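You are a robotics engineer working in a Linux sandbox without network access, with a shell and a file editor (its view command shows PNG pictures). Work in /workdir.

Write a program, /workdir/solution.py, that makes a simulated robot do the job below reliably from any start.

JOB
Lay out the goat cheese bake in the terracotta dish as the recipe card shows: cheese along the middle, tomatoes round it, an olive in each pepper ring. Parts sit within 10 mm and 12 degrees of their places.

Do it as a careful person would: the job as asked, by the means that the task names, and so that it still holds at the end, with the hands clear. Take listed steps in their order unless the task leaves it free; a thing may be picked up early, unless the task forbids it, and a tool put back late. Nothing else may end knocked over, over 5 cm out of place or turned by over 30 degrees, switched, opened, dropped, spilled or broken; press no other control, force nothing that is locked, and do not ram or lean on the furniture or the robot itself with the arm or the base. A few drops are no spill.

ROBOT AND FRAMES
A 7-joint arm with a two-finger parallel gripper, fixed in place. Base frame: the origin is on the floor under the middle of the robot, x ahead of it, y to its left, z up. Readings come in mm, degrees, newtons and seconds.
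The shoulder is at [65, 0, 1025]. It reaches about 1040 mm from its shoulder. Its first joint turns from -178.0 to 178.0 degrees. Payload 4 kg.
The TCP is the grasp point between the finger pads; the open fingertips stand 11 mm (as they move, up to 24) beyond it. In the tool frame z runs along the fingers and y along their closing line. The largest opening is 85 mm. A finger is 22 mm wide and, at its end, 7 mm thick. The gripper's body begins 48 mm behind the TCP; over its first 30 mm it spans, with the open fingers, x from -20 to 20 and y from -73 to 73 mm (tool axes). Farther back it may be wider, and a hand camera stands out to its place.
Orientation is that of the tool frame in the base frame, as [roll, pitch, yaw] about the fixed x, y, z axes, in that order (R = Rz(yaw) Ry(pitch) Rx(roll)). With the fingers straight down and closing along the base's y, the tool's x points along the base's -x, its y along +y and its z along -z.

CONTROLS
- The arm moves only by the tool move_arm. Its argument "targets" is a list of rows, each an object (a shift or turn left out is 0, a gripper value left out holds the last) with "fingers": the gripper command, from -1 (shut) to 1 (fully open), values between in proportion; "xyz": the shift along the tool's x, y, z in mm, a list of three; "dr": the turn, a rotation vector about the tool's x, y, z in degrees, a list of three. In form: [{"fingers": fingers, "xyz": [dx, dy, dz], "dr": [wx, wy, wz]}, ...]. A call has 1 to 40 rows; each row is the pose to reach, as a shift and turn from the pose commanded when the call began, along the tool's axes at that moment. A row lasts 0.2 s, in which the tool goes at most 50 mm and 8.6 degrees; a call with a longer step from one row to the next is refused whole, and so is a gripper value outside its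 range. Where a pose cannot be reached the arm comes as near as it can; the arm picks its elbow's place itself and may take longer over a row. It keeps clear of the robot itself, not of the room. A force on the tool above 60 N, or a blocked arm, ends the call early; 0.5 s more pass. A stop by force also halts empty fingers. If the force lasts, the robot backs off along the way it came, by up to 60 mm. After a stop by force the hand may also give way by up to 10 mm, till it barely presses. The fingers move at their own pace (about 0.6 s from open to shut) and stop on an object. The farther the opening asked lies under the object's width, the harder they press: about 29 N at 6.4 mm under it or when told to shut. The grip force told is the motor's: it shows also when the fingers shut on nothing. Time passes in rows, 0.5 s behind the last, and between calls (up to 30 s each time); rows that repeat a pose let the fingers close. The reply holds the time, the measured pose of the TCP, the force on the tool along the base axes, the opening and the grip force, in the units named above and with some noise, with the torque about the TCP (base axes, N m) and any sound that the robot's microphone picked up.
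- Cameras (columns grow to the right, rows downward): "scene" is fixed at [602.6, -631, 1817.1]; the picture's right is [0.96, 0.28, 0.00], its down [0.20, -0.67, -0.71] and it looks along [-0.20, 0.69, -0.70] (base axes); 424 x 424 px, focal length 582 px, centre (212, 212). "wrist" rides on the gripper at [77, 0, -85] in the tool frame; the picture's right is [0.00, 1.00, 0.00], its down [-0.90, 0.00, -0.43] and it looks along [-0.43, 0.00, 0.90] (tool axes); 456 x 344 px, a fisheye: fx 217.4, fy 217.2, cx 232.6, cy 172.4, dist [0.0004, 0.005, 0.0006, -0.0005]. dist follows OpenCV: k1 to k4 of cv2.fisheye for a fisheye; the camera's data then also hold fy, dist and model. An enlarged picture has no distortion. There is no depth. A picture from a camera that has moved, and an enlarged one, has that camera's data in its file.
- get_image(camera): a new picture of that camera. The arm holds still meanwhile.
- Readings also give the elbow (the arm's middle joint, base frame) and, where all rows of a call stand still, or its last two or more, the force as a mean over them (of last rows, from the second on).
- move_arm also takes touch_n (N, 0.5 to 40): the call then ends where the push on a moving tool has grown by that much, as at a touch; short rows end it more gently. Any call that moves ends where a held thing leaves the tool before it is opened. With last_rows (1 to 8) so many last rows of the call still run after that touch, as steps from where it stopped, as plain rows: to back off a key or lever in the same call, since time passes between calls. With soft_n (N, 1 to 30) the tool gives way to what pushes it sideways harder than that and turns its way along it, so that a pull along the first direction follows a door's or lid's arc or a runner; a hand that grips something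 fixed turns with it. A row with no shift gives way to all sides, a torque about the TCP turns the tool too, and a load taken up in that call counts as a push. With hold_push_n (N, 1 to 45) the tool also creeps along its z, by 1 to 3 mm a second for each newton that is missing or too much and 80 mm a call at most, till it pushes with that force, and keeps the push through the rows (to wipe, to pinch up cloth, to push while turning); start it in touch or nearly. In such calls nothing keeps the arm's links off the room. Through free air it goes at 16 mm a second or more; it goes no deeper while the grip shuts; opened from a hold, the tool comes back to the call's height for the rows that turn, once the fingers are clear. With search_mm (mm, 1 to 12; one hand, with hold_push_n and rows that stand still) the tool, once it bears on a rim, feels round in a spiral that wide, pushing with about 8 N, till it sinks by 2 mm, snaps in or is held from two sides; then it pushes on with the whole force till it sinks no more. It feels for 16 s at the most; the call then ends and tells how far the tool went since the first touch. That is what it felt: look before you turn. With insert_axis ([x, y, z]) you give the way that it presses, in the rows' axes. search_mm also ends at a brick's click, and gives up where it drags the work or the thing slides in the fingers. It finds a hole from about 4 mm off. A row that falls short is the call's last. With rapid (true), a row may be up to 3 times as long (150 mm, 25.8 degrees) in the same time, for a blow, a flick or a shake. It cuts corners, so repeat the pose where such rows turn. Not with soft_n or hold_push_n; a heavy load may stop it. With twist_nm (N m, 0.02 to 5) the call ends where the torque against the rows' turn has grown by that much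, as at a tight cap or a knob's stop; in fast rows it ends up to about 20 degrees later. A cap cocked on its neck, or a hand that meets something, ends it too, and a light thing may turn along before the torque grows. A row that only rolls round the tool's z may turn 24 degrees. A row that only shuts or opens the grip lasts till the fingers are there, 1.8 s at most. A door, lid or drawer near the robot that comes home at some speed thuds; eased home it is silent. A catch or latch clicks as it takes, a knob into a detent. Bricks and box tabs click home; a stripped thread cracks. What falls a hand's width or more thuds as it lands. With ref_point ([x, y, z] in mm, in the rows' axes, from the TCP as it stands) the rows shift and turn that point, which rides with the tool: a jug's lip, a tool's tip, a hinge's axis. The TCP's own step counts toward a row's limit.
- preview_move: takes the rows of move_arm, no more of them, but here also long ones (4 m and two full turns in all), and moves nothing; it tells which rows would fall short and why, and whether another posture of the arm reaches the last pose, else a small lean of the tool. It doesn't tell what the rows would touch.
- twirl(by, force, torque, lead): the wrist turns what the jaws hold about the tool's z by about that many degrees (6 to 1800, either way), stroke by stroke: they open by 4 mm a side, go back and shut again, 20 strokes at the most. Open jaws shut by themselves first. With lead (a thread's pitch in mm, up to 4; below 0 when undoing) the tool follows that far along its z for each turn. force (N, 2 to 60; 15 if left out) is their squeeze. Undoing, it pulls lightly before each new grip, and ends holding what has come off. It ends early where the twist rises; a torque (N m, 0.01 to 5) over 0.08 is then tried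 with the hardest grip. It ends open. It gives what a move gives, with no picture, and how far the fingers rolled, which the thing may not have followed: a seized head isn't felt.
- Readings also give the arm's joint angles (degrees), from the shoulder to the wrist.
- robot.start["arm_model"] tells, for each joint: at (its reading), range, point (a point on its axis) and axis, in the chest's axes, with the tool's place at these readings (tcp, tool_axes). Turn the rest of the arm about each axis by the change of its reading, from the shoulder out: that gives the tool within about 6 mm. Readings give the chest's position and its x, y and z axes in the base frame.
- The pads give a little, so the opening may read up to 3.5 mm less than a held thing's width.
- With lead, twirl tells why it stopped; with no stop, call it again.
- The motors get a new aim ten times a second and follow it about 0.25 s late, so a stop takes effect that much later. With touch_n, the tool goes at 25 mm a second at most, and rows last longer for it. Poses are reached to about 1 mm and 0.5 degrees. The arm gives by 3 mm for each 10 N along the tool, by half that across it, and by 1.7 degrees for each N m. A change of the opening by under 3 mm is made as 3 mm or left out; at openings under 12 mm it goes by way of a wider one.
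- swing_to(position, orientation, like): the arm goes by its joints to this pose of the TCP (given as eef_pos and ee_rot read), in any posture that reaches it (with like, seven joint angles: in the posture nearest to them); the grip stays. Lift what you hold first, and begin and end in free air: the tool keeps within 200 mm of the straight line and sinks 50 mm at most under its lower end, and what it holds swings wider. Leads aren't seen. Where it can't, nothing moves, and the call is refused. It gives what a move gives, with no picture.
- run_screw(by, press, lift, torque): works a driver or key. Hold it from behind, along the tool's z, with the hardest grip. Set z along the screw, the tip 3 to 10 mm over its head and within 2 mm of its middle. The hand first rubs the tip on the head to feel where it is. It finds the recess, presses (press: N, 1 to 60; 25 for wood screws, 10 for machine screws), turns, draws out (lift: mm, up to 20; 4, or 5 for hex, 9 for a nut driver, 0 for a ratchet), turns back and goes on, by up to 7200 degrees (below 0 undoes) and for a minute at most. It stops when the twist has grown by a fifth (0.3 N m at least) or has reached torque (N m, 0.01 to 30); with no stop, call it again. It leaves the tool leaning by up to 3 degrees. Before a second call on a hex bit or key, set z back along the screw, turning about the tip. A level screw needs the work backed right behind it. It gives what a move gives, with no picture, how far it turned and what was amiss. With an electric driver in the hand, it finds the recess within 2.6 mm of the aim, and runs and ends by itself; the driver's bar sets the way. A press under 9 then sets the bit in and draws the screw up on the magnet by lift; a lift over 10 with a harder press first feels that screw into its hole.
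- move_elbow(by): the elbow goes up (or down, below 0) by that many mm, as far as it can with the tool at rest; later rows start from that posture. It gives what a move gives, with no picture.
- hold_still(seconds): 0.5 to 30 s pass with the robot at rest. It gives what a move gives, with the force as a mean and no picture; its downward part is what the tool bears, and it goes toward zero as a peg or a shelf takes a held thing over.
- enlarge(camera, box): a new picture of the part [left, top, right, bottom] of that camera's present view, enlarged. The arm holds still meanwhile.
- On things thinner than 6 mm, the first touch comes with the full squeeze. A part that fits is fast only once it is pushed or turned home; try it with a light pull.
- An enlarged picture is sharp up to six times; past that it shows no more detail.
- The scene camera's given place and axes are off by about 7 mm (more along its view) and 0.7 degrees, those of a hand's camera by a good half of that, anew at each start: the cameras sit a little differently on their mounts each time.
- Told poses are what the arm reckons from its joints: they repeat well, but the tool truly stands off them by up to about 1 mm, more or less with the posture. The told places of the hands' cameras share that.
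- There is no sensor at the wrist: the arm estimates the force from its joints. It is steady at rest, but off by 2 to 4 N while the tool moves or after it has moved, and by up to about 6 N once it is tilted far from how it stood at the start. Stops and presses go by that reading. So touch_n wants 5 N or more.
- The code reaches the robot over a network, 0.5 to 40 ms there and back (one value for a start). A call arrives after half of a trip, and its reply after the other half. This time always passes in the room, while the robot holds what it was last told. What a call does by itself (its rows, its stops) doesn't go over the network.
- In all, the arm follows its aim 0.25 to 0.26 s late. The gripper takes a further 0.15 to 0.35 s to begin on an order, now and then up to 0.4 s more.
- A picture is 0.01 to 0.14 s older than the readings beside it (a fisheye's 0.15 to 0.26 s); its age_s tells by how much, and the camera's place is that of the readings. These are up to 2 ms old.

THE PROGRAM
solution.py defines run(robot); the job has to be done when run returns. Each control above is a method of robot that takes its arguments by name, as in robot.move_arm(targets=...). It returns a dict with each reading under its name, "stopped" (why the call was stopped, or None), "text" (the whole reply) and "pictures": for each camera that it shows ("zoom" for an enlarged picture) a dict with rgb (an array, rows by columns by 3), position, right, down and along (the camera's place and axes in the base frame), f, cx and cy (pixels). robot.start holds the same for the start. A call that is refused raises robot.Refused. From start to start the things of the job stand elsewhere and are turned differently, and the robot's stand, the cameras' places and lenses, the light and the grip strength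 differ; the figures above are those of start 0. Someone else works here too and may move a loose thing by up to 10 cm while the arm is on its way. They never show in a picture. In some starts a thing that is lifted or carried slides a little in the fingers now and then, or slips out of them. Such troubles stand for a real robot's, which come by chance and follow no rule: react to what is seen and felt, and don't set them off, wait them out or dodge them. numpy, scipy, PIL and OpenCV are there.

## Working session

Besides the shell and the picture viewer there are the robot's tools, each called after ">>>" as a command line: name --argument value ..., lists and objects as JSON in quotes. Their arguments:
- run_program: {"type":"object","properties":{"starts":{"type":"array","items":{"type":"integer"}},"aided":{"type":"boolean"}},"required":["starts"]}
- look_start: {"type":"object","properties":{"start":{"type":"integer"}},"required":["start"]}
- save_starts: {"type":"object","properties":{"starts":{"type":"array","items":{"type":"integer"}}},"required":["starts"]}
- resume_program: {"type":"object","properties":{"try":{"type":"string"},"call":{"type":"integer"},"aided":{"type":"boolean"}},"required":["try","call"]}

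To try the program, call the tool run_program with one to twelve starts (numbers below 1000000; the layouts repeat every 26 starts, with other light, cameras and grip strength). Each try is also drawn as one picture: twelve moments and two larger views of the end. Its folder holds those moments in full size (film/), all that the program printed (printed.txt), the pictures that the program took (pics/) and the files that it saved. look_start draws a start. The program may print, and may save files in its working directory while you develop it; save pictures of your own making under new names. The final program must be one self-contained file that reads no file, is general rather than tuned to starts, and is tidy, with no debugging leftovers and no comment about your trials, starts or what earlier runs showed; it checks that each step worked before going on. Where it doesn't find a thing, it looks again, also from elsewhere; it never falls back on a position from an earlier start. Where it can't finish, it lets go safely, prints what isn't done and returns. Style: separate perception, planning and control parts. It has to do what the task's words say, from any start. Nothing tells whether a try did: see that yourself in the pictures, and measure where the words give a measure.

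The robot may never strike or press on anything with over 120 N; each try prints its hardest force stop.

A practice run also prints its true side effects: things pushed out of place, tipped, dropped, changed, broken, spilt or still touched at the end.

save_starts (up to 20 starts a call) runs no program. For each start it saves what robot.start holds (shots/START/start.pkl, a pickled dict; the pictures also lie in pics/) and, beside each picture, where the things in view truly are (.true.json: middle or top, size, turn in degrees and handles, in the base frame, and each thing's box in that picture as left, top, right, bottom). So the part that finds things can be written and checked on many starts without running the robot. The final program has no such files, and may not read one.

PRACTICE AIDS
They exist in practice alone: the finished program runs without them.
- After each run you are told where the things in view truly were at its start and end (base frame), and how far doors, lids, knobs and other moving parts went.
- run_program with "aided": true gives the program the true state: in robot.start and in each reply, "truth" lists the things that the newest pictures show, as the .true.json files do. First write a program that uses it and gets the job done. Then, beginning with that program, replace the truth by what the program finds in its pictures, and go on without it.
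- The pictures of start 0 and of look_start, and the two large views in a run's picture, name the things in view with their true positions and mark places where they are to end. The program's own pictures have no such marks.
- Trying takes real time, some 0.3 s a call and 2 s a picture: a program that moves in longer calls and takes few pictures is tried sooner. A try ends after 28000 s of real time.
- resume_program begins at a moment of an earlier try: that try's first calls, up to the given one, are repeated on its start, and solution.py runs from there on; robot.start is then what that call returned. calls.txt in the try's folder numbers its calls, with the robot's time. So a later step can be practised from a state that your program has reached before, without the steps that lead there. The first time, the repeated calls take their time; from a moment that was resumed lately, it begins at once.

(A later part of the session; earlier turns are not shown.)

```bash
cd /workdir; cat src/f_job.py
```

```text
# ======================================================================================
# The job
# ======================================================================================

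class Cook:
    """Finds the things, then fills the recipe's places one by one, checking each."""
    FAINT_FIT, SURE_FIT = 0.35, 0.45
    GOOD, FAIR, TOLERABLE = (6.5, 7.5), (8.0, 9.0), (10.0, 12.0)  # mm and degrees off a place
    TRIES = 20
    AWKWARD = {CHEESE: 16, TOMATO: 28, RING: 16, OLIVE: 16}  # costs that call for a second grip
    OLIVE_TWIST = 3.0  # an olive is a little skew, and turns back by this as it is handled
    # For each turn of the hand, where the camera stands over the dish to see its rim.
    RIM_VIEWS = {-100: (40, 70, 300), -40: (60, -80, 380), 0: (10, 0, 240),
                 40: (60, 80, 380), 100: (40, -70, 300)}

    def __init__(self, robot):
        self.robot, self.arm = robot, Arm(robot)
        self.camera = Camera(self.arm)
        self.card = self.dish = self.board = self.wood = None
        self.loose = {kind: [] for kind in SIZE}  # parts still to take, as roughly seen
        self.placed = {}  # for each filled place, its part in the dish's frame
        self.vacated = []  # parts as they lay flat before they were taken
        self.shunned = []  # tool poses in which a grip failed
        self.setbacks = []  # points where loose parts gave trouble
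        self.surveys = 0
        self.places = recipe()
        self.tries = dict.fromkeys(self.places, 0)

    def lying_at(self, place):
        return replace(self.placed[place], frame=self.dish @ self.placed[place].frame)

    def note(self, place, part):
        self.placed[place] = replace(part, frame=self.dish.inverse() @ part.frame)

    def around(self, loose=(), without=()):
        """The surroundings, leaving out the parts at some places."""
        placed = tuple(self.lying_at(place) for place in self.placed if place not in without)
        return Surroundings(self.card, self.dish, self.board,
                            placed, tuple(loose), tuple(self.shunned))

    def pile(self, place):
        """The filled ones of this place and those on it, in the order to empty them in."""
        pile = [other for other in self.places if other in self.placed and place in other.stack]
        return sorted(pile, key=lambda other: other.kind == CHEESE)

    def in_dish(self, point):
        return rim_distance(self.dish, point) < 0

    def go(self, pose, opening=WIDE_OPEN):
        """Take the empty hand to a pose."""
        self.arm.rise(min(pose.origin[2], CARRY_Z + 50))
        self.arm.aimed_opening = opening
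        self.arm.travel(pose, self.around())

    def go_to_view(self, eye, target, **how):
        """Take the camera to a viewpoint. Returns the pose for a second view beside it."""
        first, second = plan_view(self.camera.seat, eye, target, self.around(), **how)
        with suppress(Trouble):  # a view is of use even if the arm stops short
            self.go(first)
        return second

    def overview(self, spot):
        spot = spot * [1, 1, 0] + TABLE_Z * UP
        self.go_to_view(spot + 450 * UP, spot, leaned=20)
        return self.camera.look()

    def find(self, views, kind, centre, reach):
        """Parts of a kind that are not yet in their places."""
        taken = [part.centre for part in self.around().placed if part.kind == kind]
        found = find_parts(views, kind, centre, reach, self.card, self.wood, self.dish)
        return [part for part in found
                if all(spacing(part.centre, other) > 0.6 * SIZE[kind][1] + 8 for other in taken)]

    def remember(self, part, score):
        """Put a part on the list of loose ones; the highest score is taken first."""
        self.forget(part)
        self.loose[part.kind].append(replace(part, score=score))

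    def forget(self, part):
        self.loose[part.kind] = [other for other in self.loose[part.kind]
                                 if spacing(other.centre, part.centre) > SIZE[part.kind][1] * 0.8]

    # ---- getting the bearings ----

    def prepare(self):
        self.search_card()
        self.arm.rise(1075)
        self.search_dish()
        self.calibrate()
        self.survey()

    def search_card(self):
        reply = self.robot.start
        for _ in range(3):
            self.card = find_card(View.of(reply["pictures"]["scene"]))
            if self.card:
                return
            reply = self.robot.get_image(camera="scene")
        raise Trouble("the recipe card was not found")

    def search_dish(self):
        """Look for the dish in front of the card, then farther afield."""
        for back, across in ((-250, 0), (-280, 150), (-280, -150), (-380, 0),
                             (-250, 350), (-250, -350)):
            spot = self.card.outer([back, across, 0])
            view = self.overview(spot)
            self.wood = wood_tone(view, self.card) if self.wood is None else self.wood
            dish = find_dish(view, spot, self.card, self.wood)
            if dish:
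                return self.set_dish(dish)
        raise Trouble("the dish was not found")

    def set_dish(self, dish):
        """Of the dish's two ends, +x stays the same one: at first the right or far one."""
        wanted = self.dish.yaw if self.dish else self.card.yaw - 55
        self.dish = Frame.level(*dish.origin, wanted + wrap(dish.yaw - wanted, 180))

    def calibrate(self):
        """Look at the dish's rim from all round, to learn how the camera truly sits."""
        for _ in range(3):
            middle, views = self.dish.origin + (RIM_Z - TABLE_Z) * UP, []
            for turned, eye in self.RIM_VIEWS.items():
                offset = turn(UP * (bearing(middle - SHOULDER) + turned)) @ eye
                self.go_to_view(middle + offset, middle, turned=turned)
                views.append(self.camera.zoom(middle, 200))
            mount, dish, support = measure_mount(views, self.dish)
            if support > self.SURE_FIT:
                self.camera.mount = self.camera.mount @ mount
                return self.set_dish(dish)
            self.search_dish()
        raise Trouble("the dish's rim could not be measured")

    def survey(self):
        """Look over the table for the board and the parts, each time from other places."""
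        middle = self.card.inner(self.dish.origin)[1]
        back, shift = ((-250, 0), (-380, -100), (-130, 100))[self.surveys % 3]
        self.surveys += 1
        views = [self.overview(self.card.outer([back, middle + across + shift, 0]))
                 for across in (330, 0, -220, -440)]
        board = find_board(views, self.dish.origin, self.card, self.wood)
        self.board = measure_board(views, board) if board else self.board
        self.loose = {kind: self.find(views, kind, self.dish.origin, 760) for kind in SIZE}

    # ---- looking closely ----

    def levels(self, part):
        """The heights of the surfaces that a part may rest on where it is."""
        if self.in_dish(part.centre):
            return [SAUCE_Z, CHEESE_TOP_Z]
        floor = TRAY_Z if part.kind == TOMATO else TABLE_Z
        if self.board is None:
            return [floor, BOARD_Z]
        edge = board_distance(self.board, part.centre)
        if edge < -6:
            return [BOARD_Z]
        return [floor, BOARD_Z] if edge < SIZE[part.kind][0] / 2 + 8 else [floor]

    def measure(self, views, guess, place=None):
        """Fit a part. One that is near its place lies level there."""
        if place:
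            home = Part(place.kind, self.dish @ place.frame)
            level = replace(guess, frame=Frame.level(*guess.centre[:2], home.centre[2], 0))
            part = measure_part(views, level, [home.foot], [0])
            if part.score > self.SURE_FIT and spacing(part.centre, home.centre) < 10:
                return part
        low, high = (SAUCE_Z, RIM_Z) if self.in_dish(guess.centre) else (TABLE_Z, BOARD_Z + 6)
        rises = np.arange(low - 3, high + 4, 3) + SIZE[guess.kind][2] / 2 - guess.centre[2]
        return measure_part(views, guess, self.levels(guess), rises)

    def spot(self, view, guess):
        """Find a loose part again in a new view; it may have been moved."""
        near = self.find([view], guess.kind, guess.centre, 150)
        if not near:
            raise Trouble(f"no {guess.kind} lies where one was seen")
        return likeliest(near, guess.centre)

    def inspect(self, guess, attempt, place=None):
        """Measure the part at a place or the loose one near a guess, at each attempt from
        other sides. Returns it and its loose neighbours."""
        distance, radius = VIEW_DISTANCE[guess.kind], SIZE[guess.kind][0] / 2 + 25
        for _ in range(3):
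            aside = self.go_to_view(guess.centre + distance * UP, guess.centre,
                                    turned=(0, 70, -70)[attempt % 3], baseline=0.42 * distance)
            wide = self.camera.look()
            before, guess = guess, guess if place else self.spot(wide, guess)
            if spacing(guess.centre, before.centre) < 15:
                break
        views = [self.camera.zoom(guess.centre, radius)]
        self.go(aside)
        views.append(self.camera.zoom(guess.centre, radius))
        part = self.measure(views, guess, place)
        if part.score < (self.SURE_FIT if attempt < 3 else self.FAINT_FIT):
            raise Trouble(f"the {guess.kind} could not be made out")
        neighbours = [other for kind in SIZE for other in self.find([wide], kind, part.centre, 130)
                      if other.score > SURE_LIKENESS[kind] and apart(part, other)]
        return part, neighbours

    def setbacks_with(self, part):
        return sum(spacing(point, part.centre) < 25 for point in self.setbacks)

    def credible(self, part):
        return part.score > SURE_LIKENESS[part.kind] and self.setbacks_with(part) < 4

    def is_stray(self, part):
        return self.credible(part) and self.in_dish(part.centre)

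    def locate(self, kind):
        """Measure a loose part of this kind: a stray in the dish if there is one, else the
        likeliest, sparing those that gave trouble."""
        if not any(map(self.credible, self.loose[kind])):
            self.survey()
            self.check_dish()
        if not self.loose[kind]:
            raise Trouble(f"no {kind} was found")
        guess = max(self.loose[kind], key=lambda part: (
            self.is_stray(part), self.credible(part), part.score - self.setbacks_with(part) / 2))
        self.forget(guess)
        try:
            # From the side, something tall may look like a part: see it from high above first.
            doubtful = guess.score < SURE_LIKENESS[kind] + 0.08 and not self.in_dish(guess.centre)
            seen = self.spot(self.overview(guess.centre), guess) if doubtful else guess
            part, neighbours = self.inspect(seen, self.setbacks_with(guess))
        except Trouble:
            self.setbacks.append(guess.centre)
            raise
        self.forget(part)
        return part, neighbours

    def verify(self, place):
        """Measure the part at a place from near by. If it is not there, it counts as loose."""
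        known = self.lying_at(place)
        for attempt in range(2):
            with suppress(Trouble):
                part, neighbours = self.inspect(known, attempt, place)
                self.note(place, part)
                return part, neighbours
        del self.placed[place]
        self.remember(known, 2)
        raise Trouble(f"the {place} is not there")

    def view_dish(self):
        """Measure the dish again, wherever it now stands. Returns a view of all of it and
        two closer ones of its inside."""
        for _ in range(3):
            middle = self.dish.origin + 30 * UP
            aside = self.go_to_view(middle + 270 * UP, middle, leaned=6, baseline=100)
            whole = self.camera.zoom(middle, 200)
            dish, support = measure_dish([whole], self.dish)
            shift = spacing(dish.origin, self.dish.origin)
            if support > self.SURE_FIT and shift < 10:
                if shift > 1.5 or abs(wrap(dish.yaw - self.dish.yaw)) > 1:
                    self.set_dish(dish)
                first = self.camera.zoom(middle, 120)
                self.go(aside)
                return [whole, first, self.camera.zoom(middle, 120)]
            self.search_dish()
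        raise Trouble("the dish could not be made out")

    def follow_up(self, views, place):
        """The part at a place as these views of the whole dish show it. The score 0 means
        that they do not show it well, which calls for a closer look."""
        known = self.lying_at(place)
        part = recheck_part(views, known)
        seen = part.score > self.FAINT_FIT
        unmoved = seen and spacing(part.centre, known.centre) < 2.5
        if place.kind == OLIVE:  # too small to be measured from here
            return known if unmoved else replace(known, score=0)
        if place.kind == CHEESE and len(self.pile(place)) > 1:
            return rested(part, [SAUCE_Z]) if seen else known  # its ring hides most of it
        if unmoved and 0 < 0.8 * known.score < part.score:
            return rested(part, self.levels(part))
        part = self.measure(views, known, place)
        return part if part.score > self.FAINT_FIT else replace(known, score=0)

    def check_dish(self):
        """Check every part that was put in the dish, and look for strays."""
        views = self.view_dish()
        for place in self.placed:
            self.note(place, self.follow_up(views[1:], place))
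        for kind in SIZE:
            for part in self.find(views, kind, self.dish.origin, 180):
                if self.in_dish(part.centre):
                    self.remember(part, 1.5 if part.score > SURE_LIKENESS[kind] else part.score)

    # ---- moving a part ----

    def goals(self, place):
        """The frames in which a part fills this place, each with a cost."""
        frame = self.dish @ place.frame
        if place.kind == OLIVE:  # the fingers do not fit into the ring, so it is let go just above
            over_ring = (self.lying_at(place.on).centre - frame.origin) * [1, 1, 0]
            frame = frame.shifted(over_ring) @ Frame.level(0, 0, 0, self.OLIVE_TWIST)
            return [(frame.shifted(UP * drop), drop / 2) for drop in (0, 3, 5.7, 8, 11)]
        if place.kind == TOMATO:  # a little farther out, a finger has room beside the cheese
            outward = frame.axes[:, 1] * np.sign(place.y)
            return [(frame.shifted(outward * shift) @ Frame.level(0, 0, 0, yaw),
                     shift / 3 + yaw / 6) for yaw in (0, 180) for shift in (0, 1.5, 3)]
        return [(frame, 0)]

    def free_spots(self, part):
        """A few points near a part where another of its sort lay flat before."""
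        loose = [other for parts in self.loose.values() for other in parts]
        spots = [other.underside for other in self.vacated
                 if (other.kind == TOMATO) == (part.kind == TOMATO)]
        spots = [spot for spot in spots if rim_distance(self.dish, spot) > 40
                 and all(spacing(spot, other.centre) > 60 for other in loose)
                 and (self.board is None or abs(board_distance(self.board, spot)) > 25)]
        if (part.kind == TOMATO or part.on_edge) and not self.in_dish(part.centre):
            spots.append(part.underside)
        return sorted(spots, key=lambda spot: spacing(spot, part.centre))[:4]

    def pick(self, plan):
        arm, part = self.arm, plan.part
        hover = backed(plan.pick, APPROACH)
        self.go(hover.shifted(UP * max(0, CARRY_Z + 25 - hover.origin[2])), plan.opening)
        arm.slide(hover)
        again = recheck_part([self.camera.zoom(part.centre, SIZE[part.kind][0] / 2 + 22)], part)
        if again.score < 0.3 or spacing(again.centre, part.centre) > 3.5:
            raise Trouble(f"the {part.kind} has moved")
        if arm.feel_to(plan.pick, 5) > 2.5 or not arm.grip(part.kind, plan.grip.width):
            self.shunned.append(plan.pick)
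            raise Trouble(f"the fingers did not get hold of the {part.kind}")

    def carry(self, plan, goal):
        """Lift the held part and bring it above a pose."""
        arm = self.arm

        def above(pose):
            foot = Part(plan.part.kind, pose @ plan.grip.tool.inverse()).foot
            return pose.shifted(UP * max(8, CARRY_Z - foot))

        start = arm.pose
        if arm.slide(start.shifted(UP * 8), 4) or arm.slide(above(start), 20) or not arm.holding:
            raise Trouble(f"the {plan.part.kind} slipped out")
        arm.travel(above(goal), self.around(), step=30)
        if not arm.holding:
            raise Trouble(f"the {plan.part.kind} slipped out")

    def set_down(self, plan, goal):
        if self.arm.feel_to(goal.shifted(UP * 0.3), 4) > 14 and self.arm.holding:
            raise Trouble(f"something is in the way of the {plan.part.kind}")
        self.arm.release()

    def transfer(self, plan):
        self.pick(plan)
        if plan.is_nudge:
            self.arm.slide(self.arm.pose.shifted(UP * 1.5))
            self.arm.feel_to(plan.put.shifted(UP * 1.5), 2)
        else:
            self.carry(plan, plan.put)
            if self.in_dish(plan.put.origin) and not dish_stands(self.camera.look(), self.dish):
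                raise Trouble("the dish has moved")
        self.set_down(plan, plan.put)

    def recover(self, plan):
        """After a setback: lay a part that is still held back where it was and free the
        hand. Returns the part as it should now lie, roughly."""
        arm, part = self.arm, plan.part
        if arm.holding and spacing(arm.pose.origin, plan.pick.origin) > 5:
            with suppress(Trouble):
                self.carry(plan, plan.pick)
        if arm.holding:
            arm.feel_to(arm.pose.shifted(UP * (plan.pick.origin[2] - arm.pose.origin[2])), 4)
        under_hand = arm.pose.outer(plan.grip.tool.inverse().origin)
        arm.release()
        if spacing(under_hand, part.centre) < 40:
            return part
        return replace(part, frame=Frame.level(*under_hand[:2], part.centre[2], 0))

    def lose(self, part, place):
        """Note where a part was left that did not get where it should."""
        home = place and (self.dish @ place.frame).origin
        if place and spacing(part.centre, home) < 22:
            roughly = Frame.level(*part.centre[:2], home[2], part.frame.yaw)
            self.note(place, Part(part.kind, roughly))
        else:
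            self.remember(part, 1.5)
            self.setbacks.append(part.centre)

    def carry_out(self, plan, place):
        """Move a part to or from a place, or a stray out of the dish if the place is None."""
        self.placed.pop(place, None)
        try:
            self.transfer(plan)
        except Trouble:
            self.lose(self.recover(plan), place)
            raise
        if not self.in_dish(plan.result.centre):
            return self.remember(plan.result, 2)
        self.note(place, plan.result)
        if plan.part.frame.tilt < LEVEL and not self.in_dish(plan.part.centre):
            self.vacated.append(plan.part)

    def park(self, part, neighbours, place=None):
        """Lay a part from the dish, or one that stands on its edge, flat on the table."""
        plan = plan_parking(part, self.free_spots(part), self.around(neighbours, [place]))
        if plan.cost == np.inf:
            self.lose(part, place)
            raise Trouble(f"no room to lay the {part.kind} aside")
        self.carry_out(plan, place)

    def clear(self, place):
        """Empty a place and those on it, to be filled again in their order."""
        for other in self.pile(place):
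            self.park(*self.verify(other), other)

    def obstacle(self, part, neighbours, own):
        """The place that is easiest to clear so that the fingers can get at a part, or None."""
        def parking_cost(thing, loose, without):
            around = self.around(loose, [own, *without])
            return plan_parking(thing, self.free_spots(thing), around).cost

        easiest, least = None, np.inf
        for place in self.placed:
            pile = self.pile(place)
            if place == own or np.linalg.norm(self.lying_at(place).centre - part.centre) > 70:
                continue
            effort = 8 * len(pile) + parking_cost(part, neighbours, pile)
            if effort < least:
                effort += parking_cost(self.lying_at(pile[0]), [part, *neighbours], pile[:1])
            if effort < least:
                easiest, least = place, effort
        return easiest

    def bring(self, part, neighbours, place):
        """Take a part to its place; where that is awkward, to a better spot for a new grip."""
        if part.on_edge:
            return self.park(part, neighbours, place)
        goals, around = self.goals(place), self.around(neighbours, [place])
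        plan = plan_transfer(part, goals, around)
        if plan.cost > self.AWKWARD[part.kind]:
            detour = plan_detour(part, self.free_spots(part), goals, around)
            plan = detour if detour.cost < plan.cost else plan
        if plan.cost < np.inf:
            return self.carry_out(plan, place)
        if place not in self.placed:
            self.lose(part, place)
        obstacle = self.obstacle(part, neighbours, place)
        if obstacle is None:
            raise Trouble(f"no room or reach to move the {part.kind}")
        self.clear(obstacle)

    def fill(self, place):
        """Take the next step towards having a part lie well in this place."""
        if place in self.placed:
            part, neighbours = self.verify(place)
            if self.settled(place):
                return
        strays = [kind for kind in SIZE
                  if kind != place.kind and any(map(self.is_stray, self.loose[kind]))]
        if any(other != place for other in self.pile(place)):
            self.clear(place)
        elif place in self.placed:
            self.bring(part, neighbours, place)
        elif strays:
            self.park(*self.locate(strays[0]))
        else:
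            self.bring(*self.locate(place.kind), place)
        self.check_dish()

    # ---- the whole job ----

    def within(self, place, limits):
        part = self.placed.get(place)
        return bool(part and part.score > 0 and np.all(np.less(place.error(part.frame), limits)))

    def settled(self, place):
        """A part is set right readily while nothing is in the way, else only if need be."""
        later = self.places[self.places.index(place) + 1:]
        free = place.kind != OLIVE and not any(other in self.placed for other in later)
        return self.within(place, self.GOOD if free and self.tries[place] < 4 else self.FAIR)

    def next_place(self):
        for place in self.places:
            ready = place.on is None or place.on in self.placed
            if ready and not self.settled(place) and self.tries[place] < self.TRIES:
                return place
        return None

    def look_again(self, place):
        """After a setback: look for the missing part on the table, now and then in its very
        place, where it may have fallen, and see what has become of the dish."""
        if place not in self.placed and self.tries[place] % 2 == 0:
            self.survey()
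        if place not in self.placed and self.tries[place] % 5 == 0:
            self.note(place, Part(place.kind, self.dish @ place.frame))
        self.check_dish()

    def work(self):
        self.prepare()
        while place := self.next_place():
            self.tries[place] += 1
            try:
                self.fill(place)
            except Trouble as trouble:
                print(f"Trying again: {trouble}.")
                with suppress(Trouble):
                    self.look_again(place)

    def withdraw(self):
        """Leave the hand empty and well above the table."""
        if self.arm.holding:
            self.arm.feel_to(self.arm.pose.shifted(UP * (BOARD_Z - self.arm.pose.origin[2])), 4)
            self.arm.release()
        self.arm.rise(CARRY_Z + 100)

    def undone(self):
        return [place for place in self.places if not self.within(place, self.TOLERABLE)]


def run(robot):
    cook = Cook(robot)
    try:
        cook.work()
    except (Trouble, robot.Refused) as trouble:
        print(f"Stopped: {trouble}.")
    cook.withdraw()
    undone = cook.undone()
    print("Not done: " + "; ".join(map(str, undone)) if undone else "The bake is laid out.")
```

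```bash
cd /workdir; cat src/c_fitting.py
```

```text
# ======================================================================================
# Perception: fitting outlines
# ======================================================================================

DISH, BOARD, RINGED = "dish", "board", "olive in a ring"
ANGLES = np.linspace(0, 2 * np.pi, 48, endpoint=False)
SPOKES = np.column_stack([np.cos(ANGLES), np.sin(ANGLES), 0 * ANGLES])
LEVEL = 9.0

# What is greater inside a thing than outside, as weights of the tones; None for any change.
# In a ring an olive lies among dark shadows and mirrors the green all round its edge, so
# there it is told by its redness, which ends a little inside its outline.
INSIDE = {CHEESE: None, RING: None, TOMATO: (1, 0.3, -0.2), OLIVE: (-0.5, -0.5, -1),
          RINGED: (1, 0, 0), DISH: (1, 0, 0), BOARD: (-1, -1, 0.5)}
FAINT_EDGE = {CHEESE: 0.008, RING: 0.04, TOMATO: 0.04, OLIVE: 0.05,
              RINGED: 0.02, DISH: 0.02, BOARD: 0.03}
ANY_CHANGE = np.array([1.5, 1.5, 1.0], np.float32)


def skin(length, left, right, flatness, warp=(0, 0, 0)):
    """Points on the skin of an oblong part. `left` and `right` give how far it reaches to
    either side, at even steps round its outline from the front end to the back. `warp` is
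    how it slopes lengthwise and crosswise, and how it twists."""
    steps, round_about = grid(np.linspace(0, np.pi, 61), ANGLES).T
    left, right = (CubicSpline(np.linspace(0, np.pi, len(side) + 2), [0, *side, 0])(steps)
                   for side in (left, right))
    girth = (left + right) / 2
    x, y = length / 2 * np.cos(steps), (left - right) / 2 + girth * np.cos(round_about)
    z = flatness * girth * np.sin(round_about) + np.dot(warp, [x, y, x * y])
    return np.column_stack([x, y, z])


SKINS = {TOMATO: skin(61.6, [6.4, 15.8, 18.1, 18.0, 16.7, 13.1, 7.5],
                      [8.2, 15.4, 19.3, 19.4, 17.3, 14.2, 9.9], 0.76, (-0.035, -0.05, -0.005)),
         OLIVE: skin(23, [4.5, 7.7, 8.8, 7.7, 4.5], [4.5, 7.7, 8.8, 7.7, 4.5], 0.98)}
SKINS[RINGED] = SKINS[OLIVE] * (1 - 2.4 / np.array(SIZE[OLIVE]))

# The edges of the round parts: radius, height, +1 for an outer edge or -1 for a hole, and
# between which slopes of the view onto the wall there (above 0 from outside) they show.
CIRCLES = {CHEESE: [(23.6, 8.5, 1, -9, 0), (22.4, 10, 1, 0, 9), (23.6, -8.5, 1, 0.1, 9)],
           RING: [(19.4, 5.0, 1, -9, 9), (15.1, 5.0, -1, -9, 9),
                  (20.3, -4.5, 1, 0.2, 9), (15.1, -5.0, -1, -9, -0.25)]}

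# How far an outline may differ from the above: all round, then in waves along it.
BUMP_DOUBTS = {CHEESE: [0.2] + [0.7] * 6, RING: [0.2] + [0.7] * 6,
               TOMATO: [0.12], OLIVE: [0.1], RINGED: [0.2]}


def looks(kind, centre):
    """What a part looks like where it lies, as a key to the tables above."""
    return RINGED if kind == OLIVE and centre[2] > CHEESE_TOP_Z else kind


def spread(loop, toward):
    """The points of a loop, spaced evenly as seen from this direction."""
    closed = np.r_[loop, loop[:1]]
    run = np.r_[0, np.linalg.norm(np.cross(np.diff(closed, axis=0), toward), axis=1).cumsum()]
    even = np.linspace(0, run[-1], len(loop), endpoint=False)
    return np.column_stack([np.interp(even, run, values) for values in closed.T])


def outline(kind, eye):
    """The edges of a part that show from `eye`: points and their anticlockwise tangents,
    all in the part's own frame."""
    if kind in SKINS:
        toward = unit(eye)
        side = unit(np.cross(toward, [0.6, 0.8, 0.01]))
        outward = SPOKES[:, :2] @ np.array([side, np.cross(toward, side)])
        seen = SKINS[kind] / (np.linalg.norm(eye) - SKINS[kind] @ toward)[:, None]
        points = spread(SKINS[kind][(seen @ outward.T).argmax(0)], toward)
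        return points, unit(np.roll(points, -1, 0) - np.roll(points, 1, 0))
    points, tangents, face = [], [], np.copysign(1, eye[2])
    for radius, height, sense, low, high in CIRCLES[kind]:
        slope = np.clip((SPOKES @ eye - radius) / (abs(eye[2]) + 1e-6), -8, 8)
        spokes = SPOKES[(slope > low) & (slope <= high)]
        points.append(radius * spokes + face * height * UP)
        tangents.append(face * sense * np.cross(UP, spokes))
    if abs(unit(eye)[2]) < 0.7:  # seen from the side, its wall ends in two straight edges
        radius, _, half_height = np.array(SIZE[kind]) / 2
        aside = np.degrees(np.arccos(radius / np.hypot(*eye[:2])))
        for side, height in grid([-1, 1], np.arange(2, 2 * half_height - 1, 2) - half_height):
            points.append([radius * heading(bearing(eye) + side * aside) + height * UP])
            tangents.append([side * UP])
    return np.concatenate(points), np.concatenate(tangents)


def bumped(points, bumps):
    """The points of a part's outline, moved in or out by its own size and unevenness."""
    angle = np.arctan2(points[:, 1], points[:, 0])
    waves = [np.cos(0 * angle)] + [wave(k * angle) for k in (2, 3, 4) for wave in (np.cos, np.sin)]
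    return points + unit(points * [1, 1, 0]) * (bumps @ waves[:len(bumps)])[:, None]


def outward_in(view, points, tangents):
    """The pixels of edge points, and the direction out of the thing at each."""
    pixels = view.project(points)
    along = unit(view.project(points + tangents) - pixels)
    return pixels, along[:, ::-1] * [-1, 1]


@dataclass(frozen=True, eq=False)
class Edges:
    """Where a view shows an edge near each of some expected points, and how clearly."""
    view: View
    pixels: np.ndarray
    outward: np.ndarray
    weights: np.ndarray
    shown: np.ndarray
    scale: float

    @staticmethod
    def near(view, kind, points, tangents, reach):
        pixels, outward = outward_in(view, points, tangents)
        scale = view.pixels_per_mm(points.mean(0))
        steps = int(2 * reach * scale) + 7
        offsets = np.arange(-steps, steps + 1) / 2
        line = pixels[:, None] + outward[:, None] * offsets[:, None]
        along = outward[:, None, ::-1] * [1, -1]
        profile = np.mean([sample(view.tones, line + shift * along) for shift in range(-3, 4)], 0)
        drop = -2 * ndimage.gaussian_filter1d(profile, 2, axis=1, order=1)
        strength = (np.linalg.norm(drop * ANY_CHANGE, axis=-1) if INSIDE[kind] is None
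                    else np.maximum(drop @ INSIDE[kind], 0))
        clarity = strength ** 2 / (strength ** 2 + FAINT_EDGE[kind] ** 2)
        peak = strength == ndimage.maximum_filter1d(strength, 7, axis=1)
        within = np.abs(offsets) <= reach * scale + 0.5
        nearness = np.exp(-(offsets / (reach * scale + 1)) ** 2)
        merit = peak * within * clarity * strength ** 0.3 * nearness
        if kind == DISH:  # the gloss on the rim makes a second edge, a little farther in
            merit *= np.exp(offsets / scale / 3.5)
        rows, best = np.arange(len(points)), merit.argmax(1).clip(1, 2 * steps - 1)
        before, at, after = (strength[rows, best + k] for k in (-1, 0, 1))
        nudge = np.clip((after - before) / (2 * at - before - after + 1e-9) / 4, -0.25, 0.25)
        shown = view.shows(points)
        return Edges(view, pixels + outward * (offsets[best] + nudge)[:, None], outward,
                     clarity[rows, best] * (merit.max(1) > 0) * shown, shown, scale)

    def misses(self, points, view=None):
        """How far these points lie outside the edges that were found, in mm."""
        pixels = (view or self.view).project(points)
        return ((pixels - self.pixels) * self.outward).sum(1) / self.scale


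def settle(kind, views, shape, values, doubt, reaches, tolerance, aim=lambda view, values: view):
    """Change the values till the outline that they describe lies on the views' edges.

    shape(view, values) gives the outline as the view sees it now, as a function that
    returns its points and tangents for any values. `doubt` is how far each value may
    well be off. Returns the values and the share of the outline that lies on edges.
    """
    first = values = np.array(values, float)
    for reach in reaches:
        drawn = [shape(view, values) for view in views]
        found = [Edges.near(aim(view, values), kind, *draw(values), reach)
                 for view, draw in zip(views, drawn)]
        weights = np.concatenate([edges.weights for edges in found])

        def misses(trial):
            return np.concatenate([edges.misses(draw(trial)[0], aim(view, trial))
                                   for view, draw, edges in zip(views, drawn, found)])

        for _ in range(3):
            now = misses(values)
            change = 100 * np.column_stack([misses(values + step) - now
                                            for step in np.diag(doubt) / 100])
            trust = weights / (1 + (now / max(tolerance, reach / 3)) ** 2) ** 2 / tolerance ** 2
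            values = values - doubt * np.linalg.solve(
                change.T * trust @ change + np.eye(len(values)),
                change.T * trust @ now + (values - first) / doubt)
    shown = sum(edges.shown.sum() for edges in found)
    support = weights @ np.exp(-(misses(values) / (2 * tolerance)) ** 2)
    return values, support / max(shown, len(weights) / 2)


def edge_field(view, kind):
    """For each pixel the direction out of the thing, if an edge of it runs near by."""
    faint = FAINT_EDGE[kind]
    if INSIDE[kind] is None:
        square = (slopes(view.tones * ANY_CHANGE, 1.5) ** 2).sum(-1)
        edges = square / (np.abs(square) + faint ** 2)
    else:
        drop = -slopes(view.tones @ np.float32(INSIDE[kind]), 1.0)
        edges = drop * np.abs(drop) / (np.abs(drop) ** 2 + faint ** 2)
    return cv2.merge([edges.real.astype(np.float32), edges.imag.astype(np.float32)])


def likely_frames(views, kind, centre, turns, shifts, count):
    """The best few of all these turns and shifts of a part, judged by the views' edges."""
    kind, scores = looks(kind, centre), np.zeros((len(turns), len(shifts)))
    for view in views:
        edges = cv2.GaussianBlur(edge_field(view, kind), (0, 0), view.pixels_per_mm(centre))
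        moves = view.project(centre + shifts) - view.project(centre)
        for row, axes in zip(scores, turns):
            frame = Frame(centre, axes)
            points, tangents = outline(kind, frame.inner(view.eye.origin))
            pixels, outward = outward_in(view, frame.outer(points), tangents @ axes.T)
            wanted = (outward @ [1, 1j]) ** (2 if INSIDE[kind] is None else 1)
            wanted = np.column_stack([wanted.real, wanted.imag]) / len(points)
            row += sample(edges, pixels + moves[:, None]).reshape(len(shifts), -1) @ wanted.ravel()
    return [Frame(centre + shifts[scores[k].argmax()], turns[k])
            for k in np.argsort(-scores.max(1))[:count]]


def refine_part(views, kind, frame, shift_doubt, turn_doubt):
    """Fit a part that is nearly in this frame. The doubts go along the frame's axes."""
    look = looks(kind, frame.origin)

    def posed(values):
        return frame @ Frame(values[:3], turn(values[3:6]))

    def shape(view, values):
        points, tangents = outline(look, posed(values).inner(view.eye.origin))

        def draw(trial):
            pose = posed(trial)
            return pose.outer(bumped(points, trial[6:])), tangents @ pose.axes.T
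        return draw

    doubt = np.r_[shift_doubt, turn_doubt, BUMP_DOUBTS[look]]
    values, support = settle(look, views, shape, 0 * doubt, doubt, (2.5, 2.5, 2, 1.5, 1), 0.4)
    return Part(kind, posed(values), support)


def recheck_part(views, part):
    """Fit a part again that should still be as it was."""
    yaw_doubt = 0.01 if part.kind in ROUND else 5
    return refine_part(views, part.kind, part.frame, [3, 3, 0.5], [0.01, 0.01, yaw_doubt])


def rested(part, levels):
    """The part laid flat on the nearest of these levels, if it is close to lying so."""
    if part.frame.tilt > LEVEL:
        return part
    height = min(np.array(levels) + SIZE[part.kind][2] / 2, key=lambda z: abs(z - part.centre[2]))
    if abs(height - part.centre[2]) > 8:
        height = max(part.centre[2], TABLE_Z + SIZE[part.kind][2] / 2)
    return replace(part, frame=Frame.level(*part.centre[:2], height, part.frame.yaw))


def measure_part(views, guess, levels, rises):
    """Fit a part near a guess to close views from different sides.

    `levels` are the surfaces that it may lie on; a round part may lean from one to another.
    `rises` are the heights above the guess that are tried.
    """
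    kind, steps = guess.kind, np.arange(-14, 15, 2)
    shift_doubt = [5, 5, 5 if len(rises) > 1 else 0.5]

    def fits(turns, turn_doubt, rises):
        frames = likely_frames(views, kind, guess.centre, turns, grid(steps, steps, rises), 4)
        return [refine_part(views, kind, frame, shift_doubt, turn_doubt) for frame in frames]

    def merit(part):
        off_level = np.abs(np.array(levels) + SIZE[kind][2] / 2 - part.centre[2]).min()
        return part.score + 0.07 * (part.frame.tilt < LEVEL and off_level < 4.5)

    if kind not in ROUND:
        turns = [turn(UP * yaw) for yaw in range(0, SYMMETRY[kind], 15)]
        found = fits(turns, [0.01, 0.01, 10], rises)
    else:
        found = [fits([np.eye(3)], [0.01] * 3, rises[k:k + 3])[0] for k in range(0, len(rises), 3)]
        if len(levels) > 1:
            turns = [turn(tilt * heading(side)) for tilt, step in ((12, 45), (22, 30), (33, 24))
                     for side in range(0, 360, step)]
            found += fits(turns, [10, 10, 0.01], rises)
        if len(rises) > 1 and max(map(merit, found)) < 0.75:  # it may have fallen on its edge
            turns = [turn(tilt * heading(side)) for tilt, end in ((54, 360), (72, 360), (90, 180))
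                     for side in range(0, end, 15)]
            found += fits(turns, [10, 10, 0.01], rises + (SIZE[kind][0] - SIZE[kind][2]) / 2)
    return rested(max(found, key=merit), levels)


def rim_shape(values):
    """The dish's outline for the values x, y and yaw."""
    dish = Frame.level(values[0], values[1], RIM_Z + 0.5, values[2])
    spokes = np.r_[SPOKES, SPOKES @ turn(UP * 180 / len(SPOKES))]
    radii = np.r_[DISH_RADII, 0]
    return dish.outer(spokes * radii), unit(np.cross(UP, spokes) * radii) @ dish.axes.T


def measure_dish(views, dish):
    """Fit the dish's rim. Returns its frame and how well the views bear it out."""
    values, support = settle(DISH, views, lambda *_: rim_shape, [*dish.origin[:2], dish.yaw],
                             np.array([10, 10, 5.0]), (8, 4, 2), 0.5)
    return Frame.level(values[0], values[1], TABLE_Z, values[2]), support


def dish_stands(view, dish):
    """Whether the part of the rim that this view shows is where the dish should be."""
    seen, support = measure_dish([view], dish)
    rim, _ = rim_shape([*seen.origin[:2], seen.yaw])
    shown = view.shows(rim)
    return (support > min(0.38, 0.76 * shown.mean())
            and np.abs(rim_distance(dish, rim[shown])).mean() < 4)


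def measure_mount(views, dish):
    """How the wrist camera sits off its told place, from views of the dish's rim."""
    def mount(values):
        return Frame(values[3:6], turn(values[6:]))

    guess = [*dish.origin[:2], dish.yaw] + [0] * 6
    doubt = np.array([20, 20, 5, 4, 4, 4, 0.5, 0.5, 0.5])
    values, support = settle(DISH, views, lambda *_: rim_shape, guess, doubt, (12, 8, 5, 3, 2), 0.5,
                             lambda view, values: view.remounted(mount(values)))
    return mount(values), Frame.level(values[0], values[1], TABLE_Z, values[2]), support


def measure_board(views, board):
    """Fit the edges of the cutting board."""
    steps = np.linspace(-0.45, 0.45, 16)
    side = np.column_stack([0 * steps + 0.5, steps, 0 * steps])
    points = np.concatenate([side @ turn(UP * 90 * k).T for k in range(4)])
    tangents = np.repeat([heading(90 * k + 90) for k in range(4)], len(steps), 0)

    def draw(values):
        frame = Frame.level(values[0], values[1], BOARD_Z, values[2])
        return frame.outer(points * [*BOARD_SIZE, 0]), tangents @ frame.axes.T

    values, _ = settle(BOARD, views, lambda *_: draw, [*board.origin[:2], board.yaw],
                       np.array([10, 10, 3.0]), (10, 6, 3), 1.0)
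    return Frame.level(values[0], values[1], BOARD_Z, values[2])
```

```bash
cd /workdir; cat dev/shim.py; cat dev/tr.py; ls runs | tail -20; cat runs/047_start50/printed.txt | head -60
```

```text
# ---- development logging (not part of the final program) ----
import pickle as _pickle, time as _time, traceback as _tb
_LOG=[];_TXT=open('trace.txt','w');_STATE={}
_KIND={'goat cheese round':CHEESE,'plum tomato':TOMATO,'pepper ring':RING,'black olive':OLIVE}
def _say(*a): print('%6.1f'%_STATE.get('clock',0),*a,file=_TXT,flush=True)
def _vs(part):
    T=[t for t in _STATE.get('truth') or [] if _KIND.get(t['name'])==part.kind]
    s='%s %s yaw %.0f tilt %.0f sc %.2f'%(part.kind[:6],part.centre.round(1),part.frame.yaw,part.frame.tilt,part.score)
    if T:
        t=min(T,key=lambda t:np.linalg.norm(part.centre-t['centre']))
        s+=' | err %s dyaw %.0f truetilt %.0f'%((part.centre-t['centre']).round(1),0 if part.kind in ROUND else wrap(part.frame.yaw-t['yaw'],360 if part.kind==TOMATO else 180),t['tilt'])
    return s
def _held(r):
    if r['gripper_force']<1 or not r.get('truth'): return ''
    tool=Frame(np.array(r['eef_pos'],float),Rotation.from_euler('xyz',r['ee_rot'],degrees=True).as_matrix())
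    t=min(r['truth'],key=lambda t:np.linalg.norm(tool.inner(t['centre'])-[0,0,15]))
    return 'HELD %s yaw %.0f tilt %.0f'%(tool.inner(t['centre']).round(1),wrap(t['yaw']-tool.yaw),t['tilt'])
class _Robot:
    def __init__(s,r): s._r=r;s.start=r.start;s.Refused=r.Refused;s.n=0
    def __getattr__(s,name):
        f=getattr(s._r,name)
        def call(**kw):
            s.n+=1;r=f(**kw);_STATE['clock']=r.get('clock',_STATE.get('clock',0))
            if r.get('truth'): _STATE['truth']=r['truth']
            if name in('get_image','enlarge'):
                who=[fr.name for fr in _tb.extract_stack() if fr.name in vars(Cook)]
                _LOG.append(dict(n=s.n,tag=who[-1],who=who,cam=list(r['pictures'].values())[-1] if name=='get_image' else r['pictures']['zoom'],truth=r.get('truth'),p=_STATE['cook'].arm.reading['eef_pos'],rot=_STATE['cook'].arm.reading['ee_rot'],op=_STATE['cook'].arm.reading['opening'],box=kw.get('box'),mount=_STATE['cook'].camera.mount.origin.tolist()+turn_vector(_STATE['cook'].camera.mount.axes).tolist()))
                _say('  #%d pic'%s.n,len(_LOG)-1,who[-1])
            else:
                snd=[l for l in r['text'].split('\n') if 'sound' in l.lower() or 'thud' in l.lower()]
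                _say('  #%d'%s.n,name,len(kw.get('targets',[])),'T' if 'touch_n' in kw else '',r['eef_pos'],'F',r['contact_force'],'op %.1f/%.1f'%(r['opening'],_STATE['cook'].arm.aimed_opening),'g',r['gripper_force'],'j7',','.join('%d'%r['joint angles'][k] for k in (0,1,2,6)),(r['stopped'] or '')[:60],*snd,_held(r))
            return r
        return call
def _wrap(name,show):
    f=globals()[name]
    def g(*a,**k):
        r=f(*a,**k);_say(name,show(r,*a));return r
    globals()[name]=g
def _idx(views): return [next((i for i in range(len(_LOG)-1,-1,-1) if _LOG[i]['cam'] is v.picture),None) for v in views]
_FITS=[]
def _fit(name):
    def show(r,views,guess,*_):
        _FITS.append((name,_idx(views),guess.kind,guess.frame.origin,guess.frame.axes,r.frame.origin,r.frame.axes,r.score));return _vs(r)
    _wrap(name,show)
_fit('measure_part');_fit('recheck_part')
def _dish(d):
    T=[t for t in _STATE.get('truth') or [] if 'dish' in t['name']]
    return '%s %.1f'%(d.origin[:2].round(1),d.yaw)+(' | err %s %.1f'%((d.origin-T[0]['centre'])[:2].round(1),wrap(d.yaw-T[0]['yaw'],180)) if T else '')
_wrap('measure_dish',lambda r,*a:_dish(r[0])+' sup %.2f'%r[1])
_wrap('measure_mount',lambda r,*a:'%s %s '%(r[0].origin.round(1),turn_vector(r[0].axes).round(2))+_dish(r[1])+' sup %.2f'%r[2])
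_wrap('find_parts',lambda r,v,k,*a:k+' '+' '.join('(%d,%d)%.2f'%(*p.centre[:2],p.score) for p in r))
_PLANS=[]
def _fr(f): return None if f is None else (f.origin,f.axes)
def _plan(r,part,goals,ar):
    pp=lambda p:(p.kind,_fr(p.frame),p.score)
    _PLANS.append(dict(t=_STATE['clock'],part=pp(part),goals=[(_fr(g),c) for g,c in goals],card=_fr(ar.card),dish=_fr(ar.dish),board=_fr(ar.board),placed=[pp(p) for p in ar.placed],loose=[pp(p) for p in ar.loose],shunned=[_fr(p) for p in ar.shunned]))
    if r.cost==np.inf: return 'NONE'
    return 'w %.1f open %.1f cost %.1f/%.1f pick tilt %.0f tw %.0f put tilt %.0f tw %.0f room %.1f %.1f nb %d%s'%(r.grip.width,r.opening,r.grip.cost,r.cost,r.pick.tilt,twist(r.pick),r.put.tilt,twist(r.put),ar.room(r.pick.outer(hand_points(r.opening))),ar.room(r.put.outer(hand_points(r.grip.width+RELEASE_GAP))),len(ar.loose),' NUDGE'*int(r.is_nudge))
_pt=plan_transfer;_pd=plan_detour
def plan_transfer(*a,**k):
    r=_pt(*a,**k)
    if not _STATE.get('detour'): _say('plan_transfer',_plan(r,*a))
    return r
def plan_detour(part,spots,goals,ar):
    _STATE['detour']=1;r=_pd(part,spots,goals,ar);_STATE['detour']=0;_say('plan_detour',len(spots),_plan(r,part,goals,ar));return r
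_init=Cook.__init__
def _i(s,r): _STATE['cook']=s;_init(s,r)
Cook.__init__=_i
_fill=Cook.fill;_SNAP={}
def _snap(c):
    pp=lambda p:(p.kind,_fr(p.frame),p.score)
    return dict(card=_fr(c.card),dish=_fr(c.dish),board=_fr(c.board),wood=c.wood,loose={k:[pp(p) for p in v] for k,v in c.loose.items()},placed={c.places.index(k):pp(p) for k,p in c.placed.items()},vacated=[pp(p) for p in c.vacated],mount=_fr(c.camera.mount),tries=list(c.tries.values()))
def _restore(c,d):
    fr=lambda f:f and Frame(*f);pp=lambda p:Part(p[0],fr(p[1]),p[2])
    c.card,c.dish,c.board,c.wood=fr(d['card']),fr(d['dish']),fr(d['board']),d['wood'];c.camera.mount=fr(d['mount'])
    c.loose={k:[pp(p) for p in v] for k,v in d['loose'].items()};c.placed={c.places[k]:pp(p) for k,p in d['placed'].items()};c.vacated=[pp(p) for p in d['vacated']]
def _resume(folder,call):
    def prepare(c): _restore(c,_pickle.load(open('/workdir/runs/%s/snap.pkl'%folder,'rb'))[call])
    Cook.prepare=prepare;_STATE['resume']=1
def _f(s,place):
    _say('==== FILL',place,'after call',s.robot.n);_SNAP[s.robot.n]=_snap(s)
    try: _fill(s,place)
    except Trouble as t: _say('TROUBLE',t);raise
    _say('RESULT',place,np.round(place.error(s.placed[place].frame),1) if place in s.placed else None)
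Cook.fill=_f
_run=run
def run(robot):
    np.set_printoptions(suppress=True);t0=_time.process_time()
    rb=_Robot(robot)
    if _STATE.get('resume'): rb.start=robot.get_image(camera='wrist')|robot.hold_still(seconds=.5)|{'pictures':robot.get_image(camera='wrist')['pictures']}
    try: _run(rb)
    finally:
        if _STATE.get('truth'):
            T=_STATE['truth']+robot.get_image(camera='scene')['truth'];T=list({(t['name'],*t['centre']):t for t in T}.values());d=[t for t in T if 'dish' in t['name']][-1];c=_STATE['cook']
            D=Frame.level(*d['centre'][:2],TABLE_Z,c.dish.yaw+wrap(d['yaw']-c.dish.yaw,180));out=[];worst=[0,0]
            for pl in recipe():
                g=D@pl.frame;t=min((t for t in T if _KIND.get(t['name'])==pl.kind),key=lambda t:spacing(t['centre'],g.origin));e=np.linalg.norm(g.origin-t['centre']);a=t['tilt'] if pl.kind in ROUND else abs(wrap(t['yaw']-g.yaw,180))
                worst=[max(worst[0],e),max(worst[1],a)];out.append('%s%.0f/%.0f%s'%(pl.kind[0],e,a,'r%d'%t['tilt'] if t['tilt']>6 else ''))
            _say('END worst %.1f %.1f :'%tuple(worst),*out)
        _say('cpu',_time.process_time()-t0);c=_STATE['cook']
        _pickle.dump(_SNAP,open('snap.pkl','wb'));_pickle.dump(_LOG,open('log.pkl','wb'));_pickle.dump(dict(fits=_FITS,plans=_PLANS,card=c.card and (c.card.origin,c.card.axes),wood=c.wood),open('fits.pkl','wb'))
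import sys,re
d,a,b=sys.argv[1],float(sys.argv[2]),float(sys.argv[3])
for l in open(f'/workdir/runs/{d}/trace.txt'):
    t=float(l.split()[0])
    if a<=t<=b and not re.search(r'find_parts|recheck_part| pic ' if len(sys.argv)<5 else sys.argv[4],l):
        l=re.sub(r'F \[[^,]*, [^,]*, ([^\]]*)\]',r'Fz\1',l);l=re.sub(r' j7 \S+','',l);l=re.sub(r' +',' ',l).replace('move_arm','mv').replace('hold_still 0','hs').replace(', ',' ')
        print(l.rstrip()[:170])
046_start44
046_start8
047_start44
047_start45
047_start47
047_start48
047_start50
047_start51
047_start52
047_start53
047_start54
047_start55
047_start56
047_start8
048_start17
048_start52
049_start52
050_start17
050_start52
051_start52
Trying again: stopped on the way: stopped in row 15: the held thing left the tool; the commanded pose is now the measured one.
Trying again: the tomato at (-74, -51) in the dish is not there.
Trying again: the fingers did not get hold of the tomato.
Trying again: the fingers did not get hold of the tomato.
Trying again: the fingers did not get hold of the tomato.
Trying again: the tomato at (-74, -51) in the dish is not there.
Trying again: the fingers did not get hold of the tomato.
Trying again: the tomato at (-74, -51) in the dish is not there.
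Trying again: the tomato could not be made out.
Trying again: the tomato at (-74, -51) in the dish is not there.
Trying again: the tomato could not be made out.
Trying again: the tomato could not be made out.
Trying again: the tomato could not be made out.
Trying again: the fingers did not get hold of the tomato.
Trying again: the fingers did not get hold of the tomato.
Trying again: the tomato at (-74, -51) in the dish is not there.
Trying again: the tomato could not be made out.
Trying again: the tomato could not be made out.
Trying again: the tomato could not be made out.
Trying again: the tomato could not be made out.
Trying again: the fingers did not get hold of the tomato.
Trying again: the tomato could not be made out.
Trying again: the fingers did not get hold of the tomato.
Trying again: the tomato at (0, -61) in the dish is not there.
Trying again: no room or reach to move the tomato.
Trying again: the fingers did not get hold of the tomato.
Trying again: the tomato could not be made out.
Trying again: the fingers did not get hold of the tomato.
Trying again: the tomato at (0, -61) in the dish is not there.
Trying again: the fingers did not get hold of the tomato.
Trying again: the fingers did not get hold of the tomato.
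Trying again: the tomato could not be made out.
Trying again: the fingers did not get hold of the tomato.
Trying again: the tomato at (0, -61) in the dish is not there.
Trying again: the tomato could not be made out.
Trying again: the fingers did not get hold of the tomato.
Trying again: the tomato could not be made out.
Trying again: the fingers did not get hold of the tomato.
Not done: tomato at (-74, -51) in the dish; tomato at (0, -61) in the dish
```

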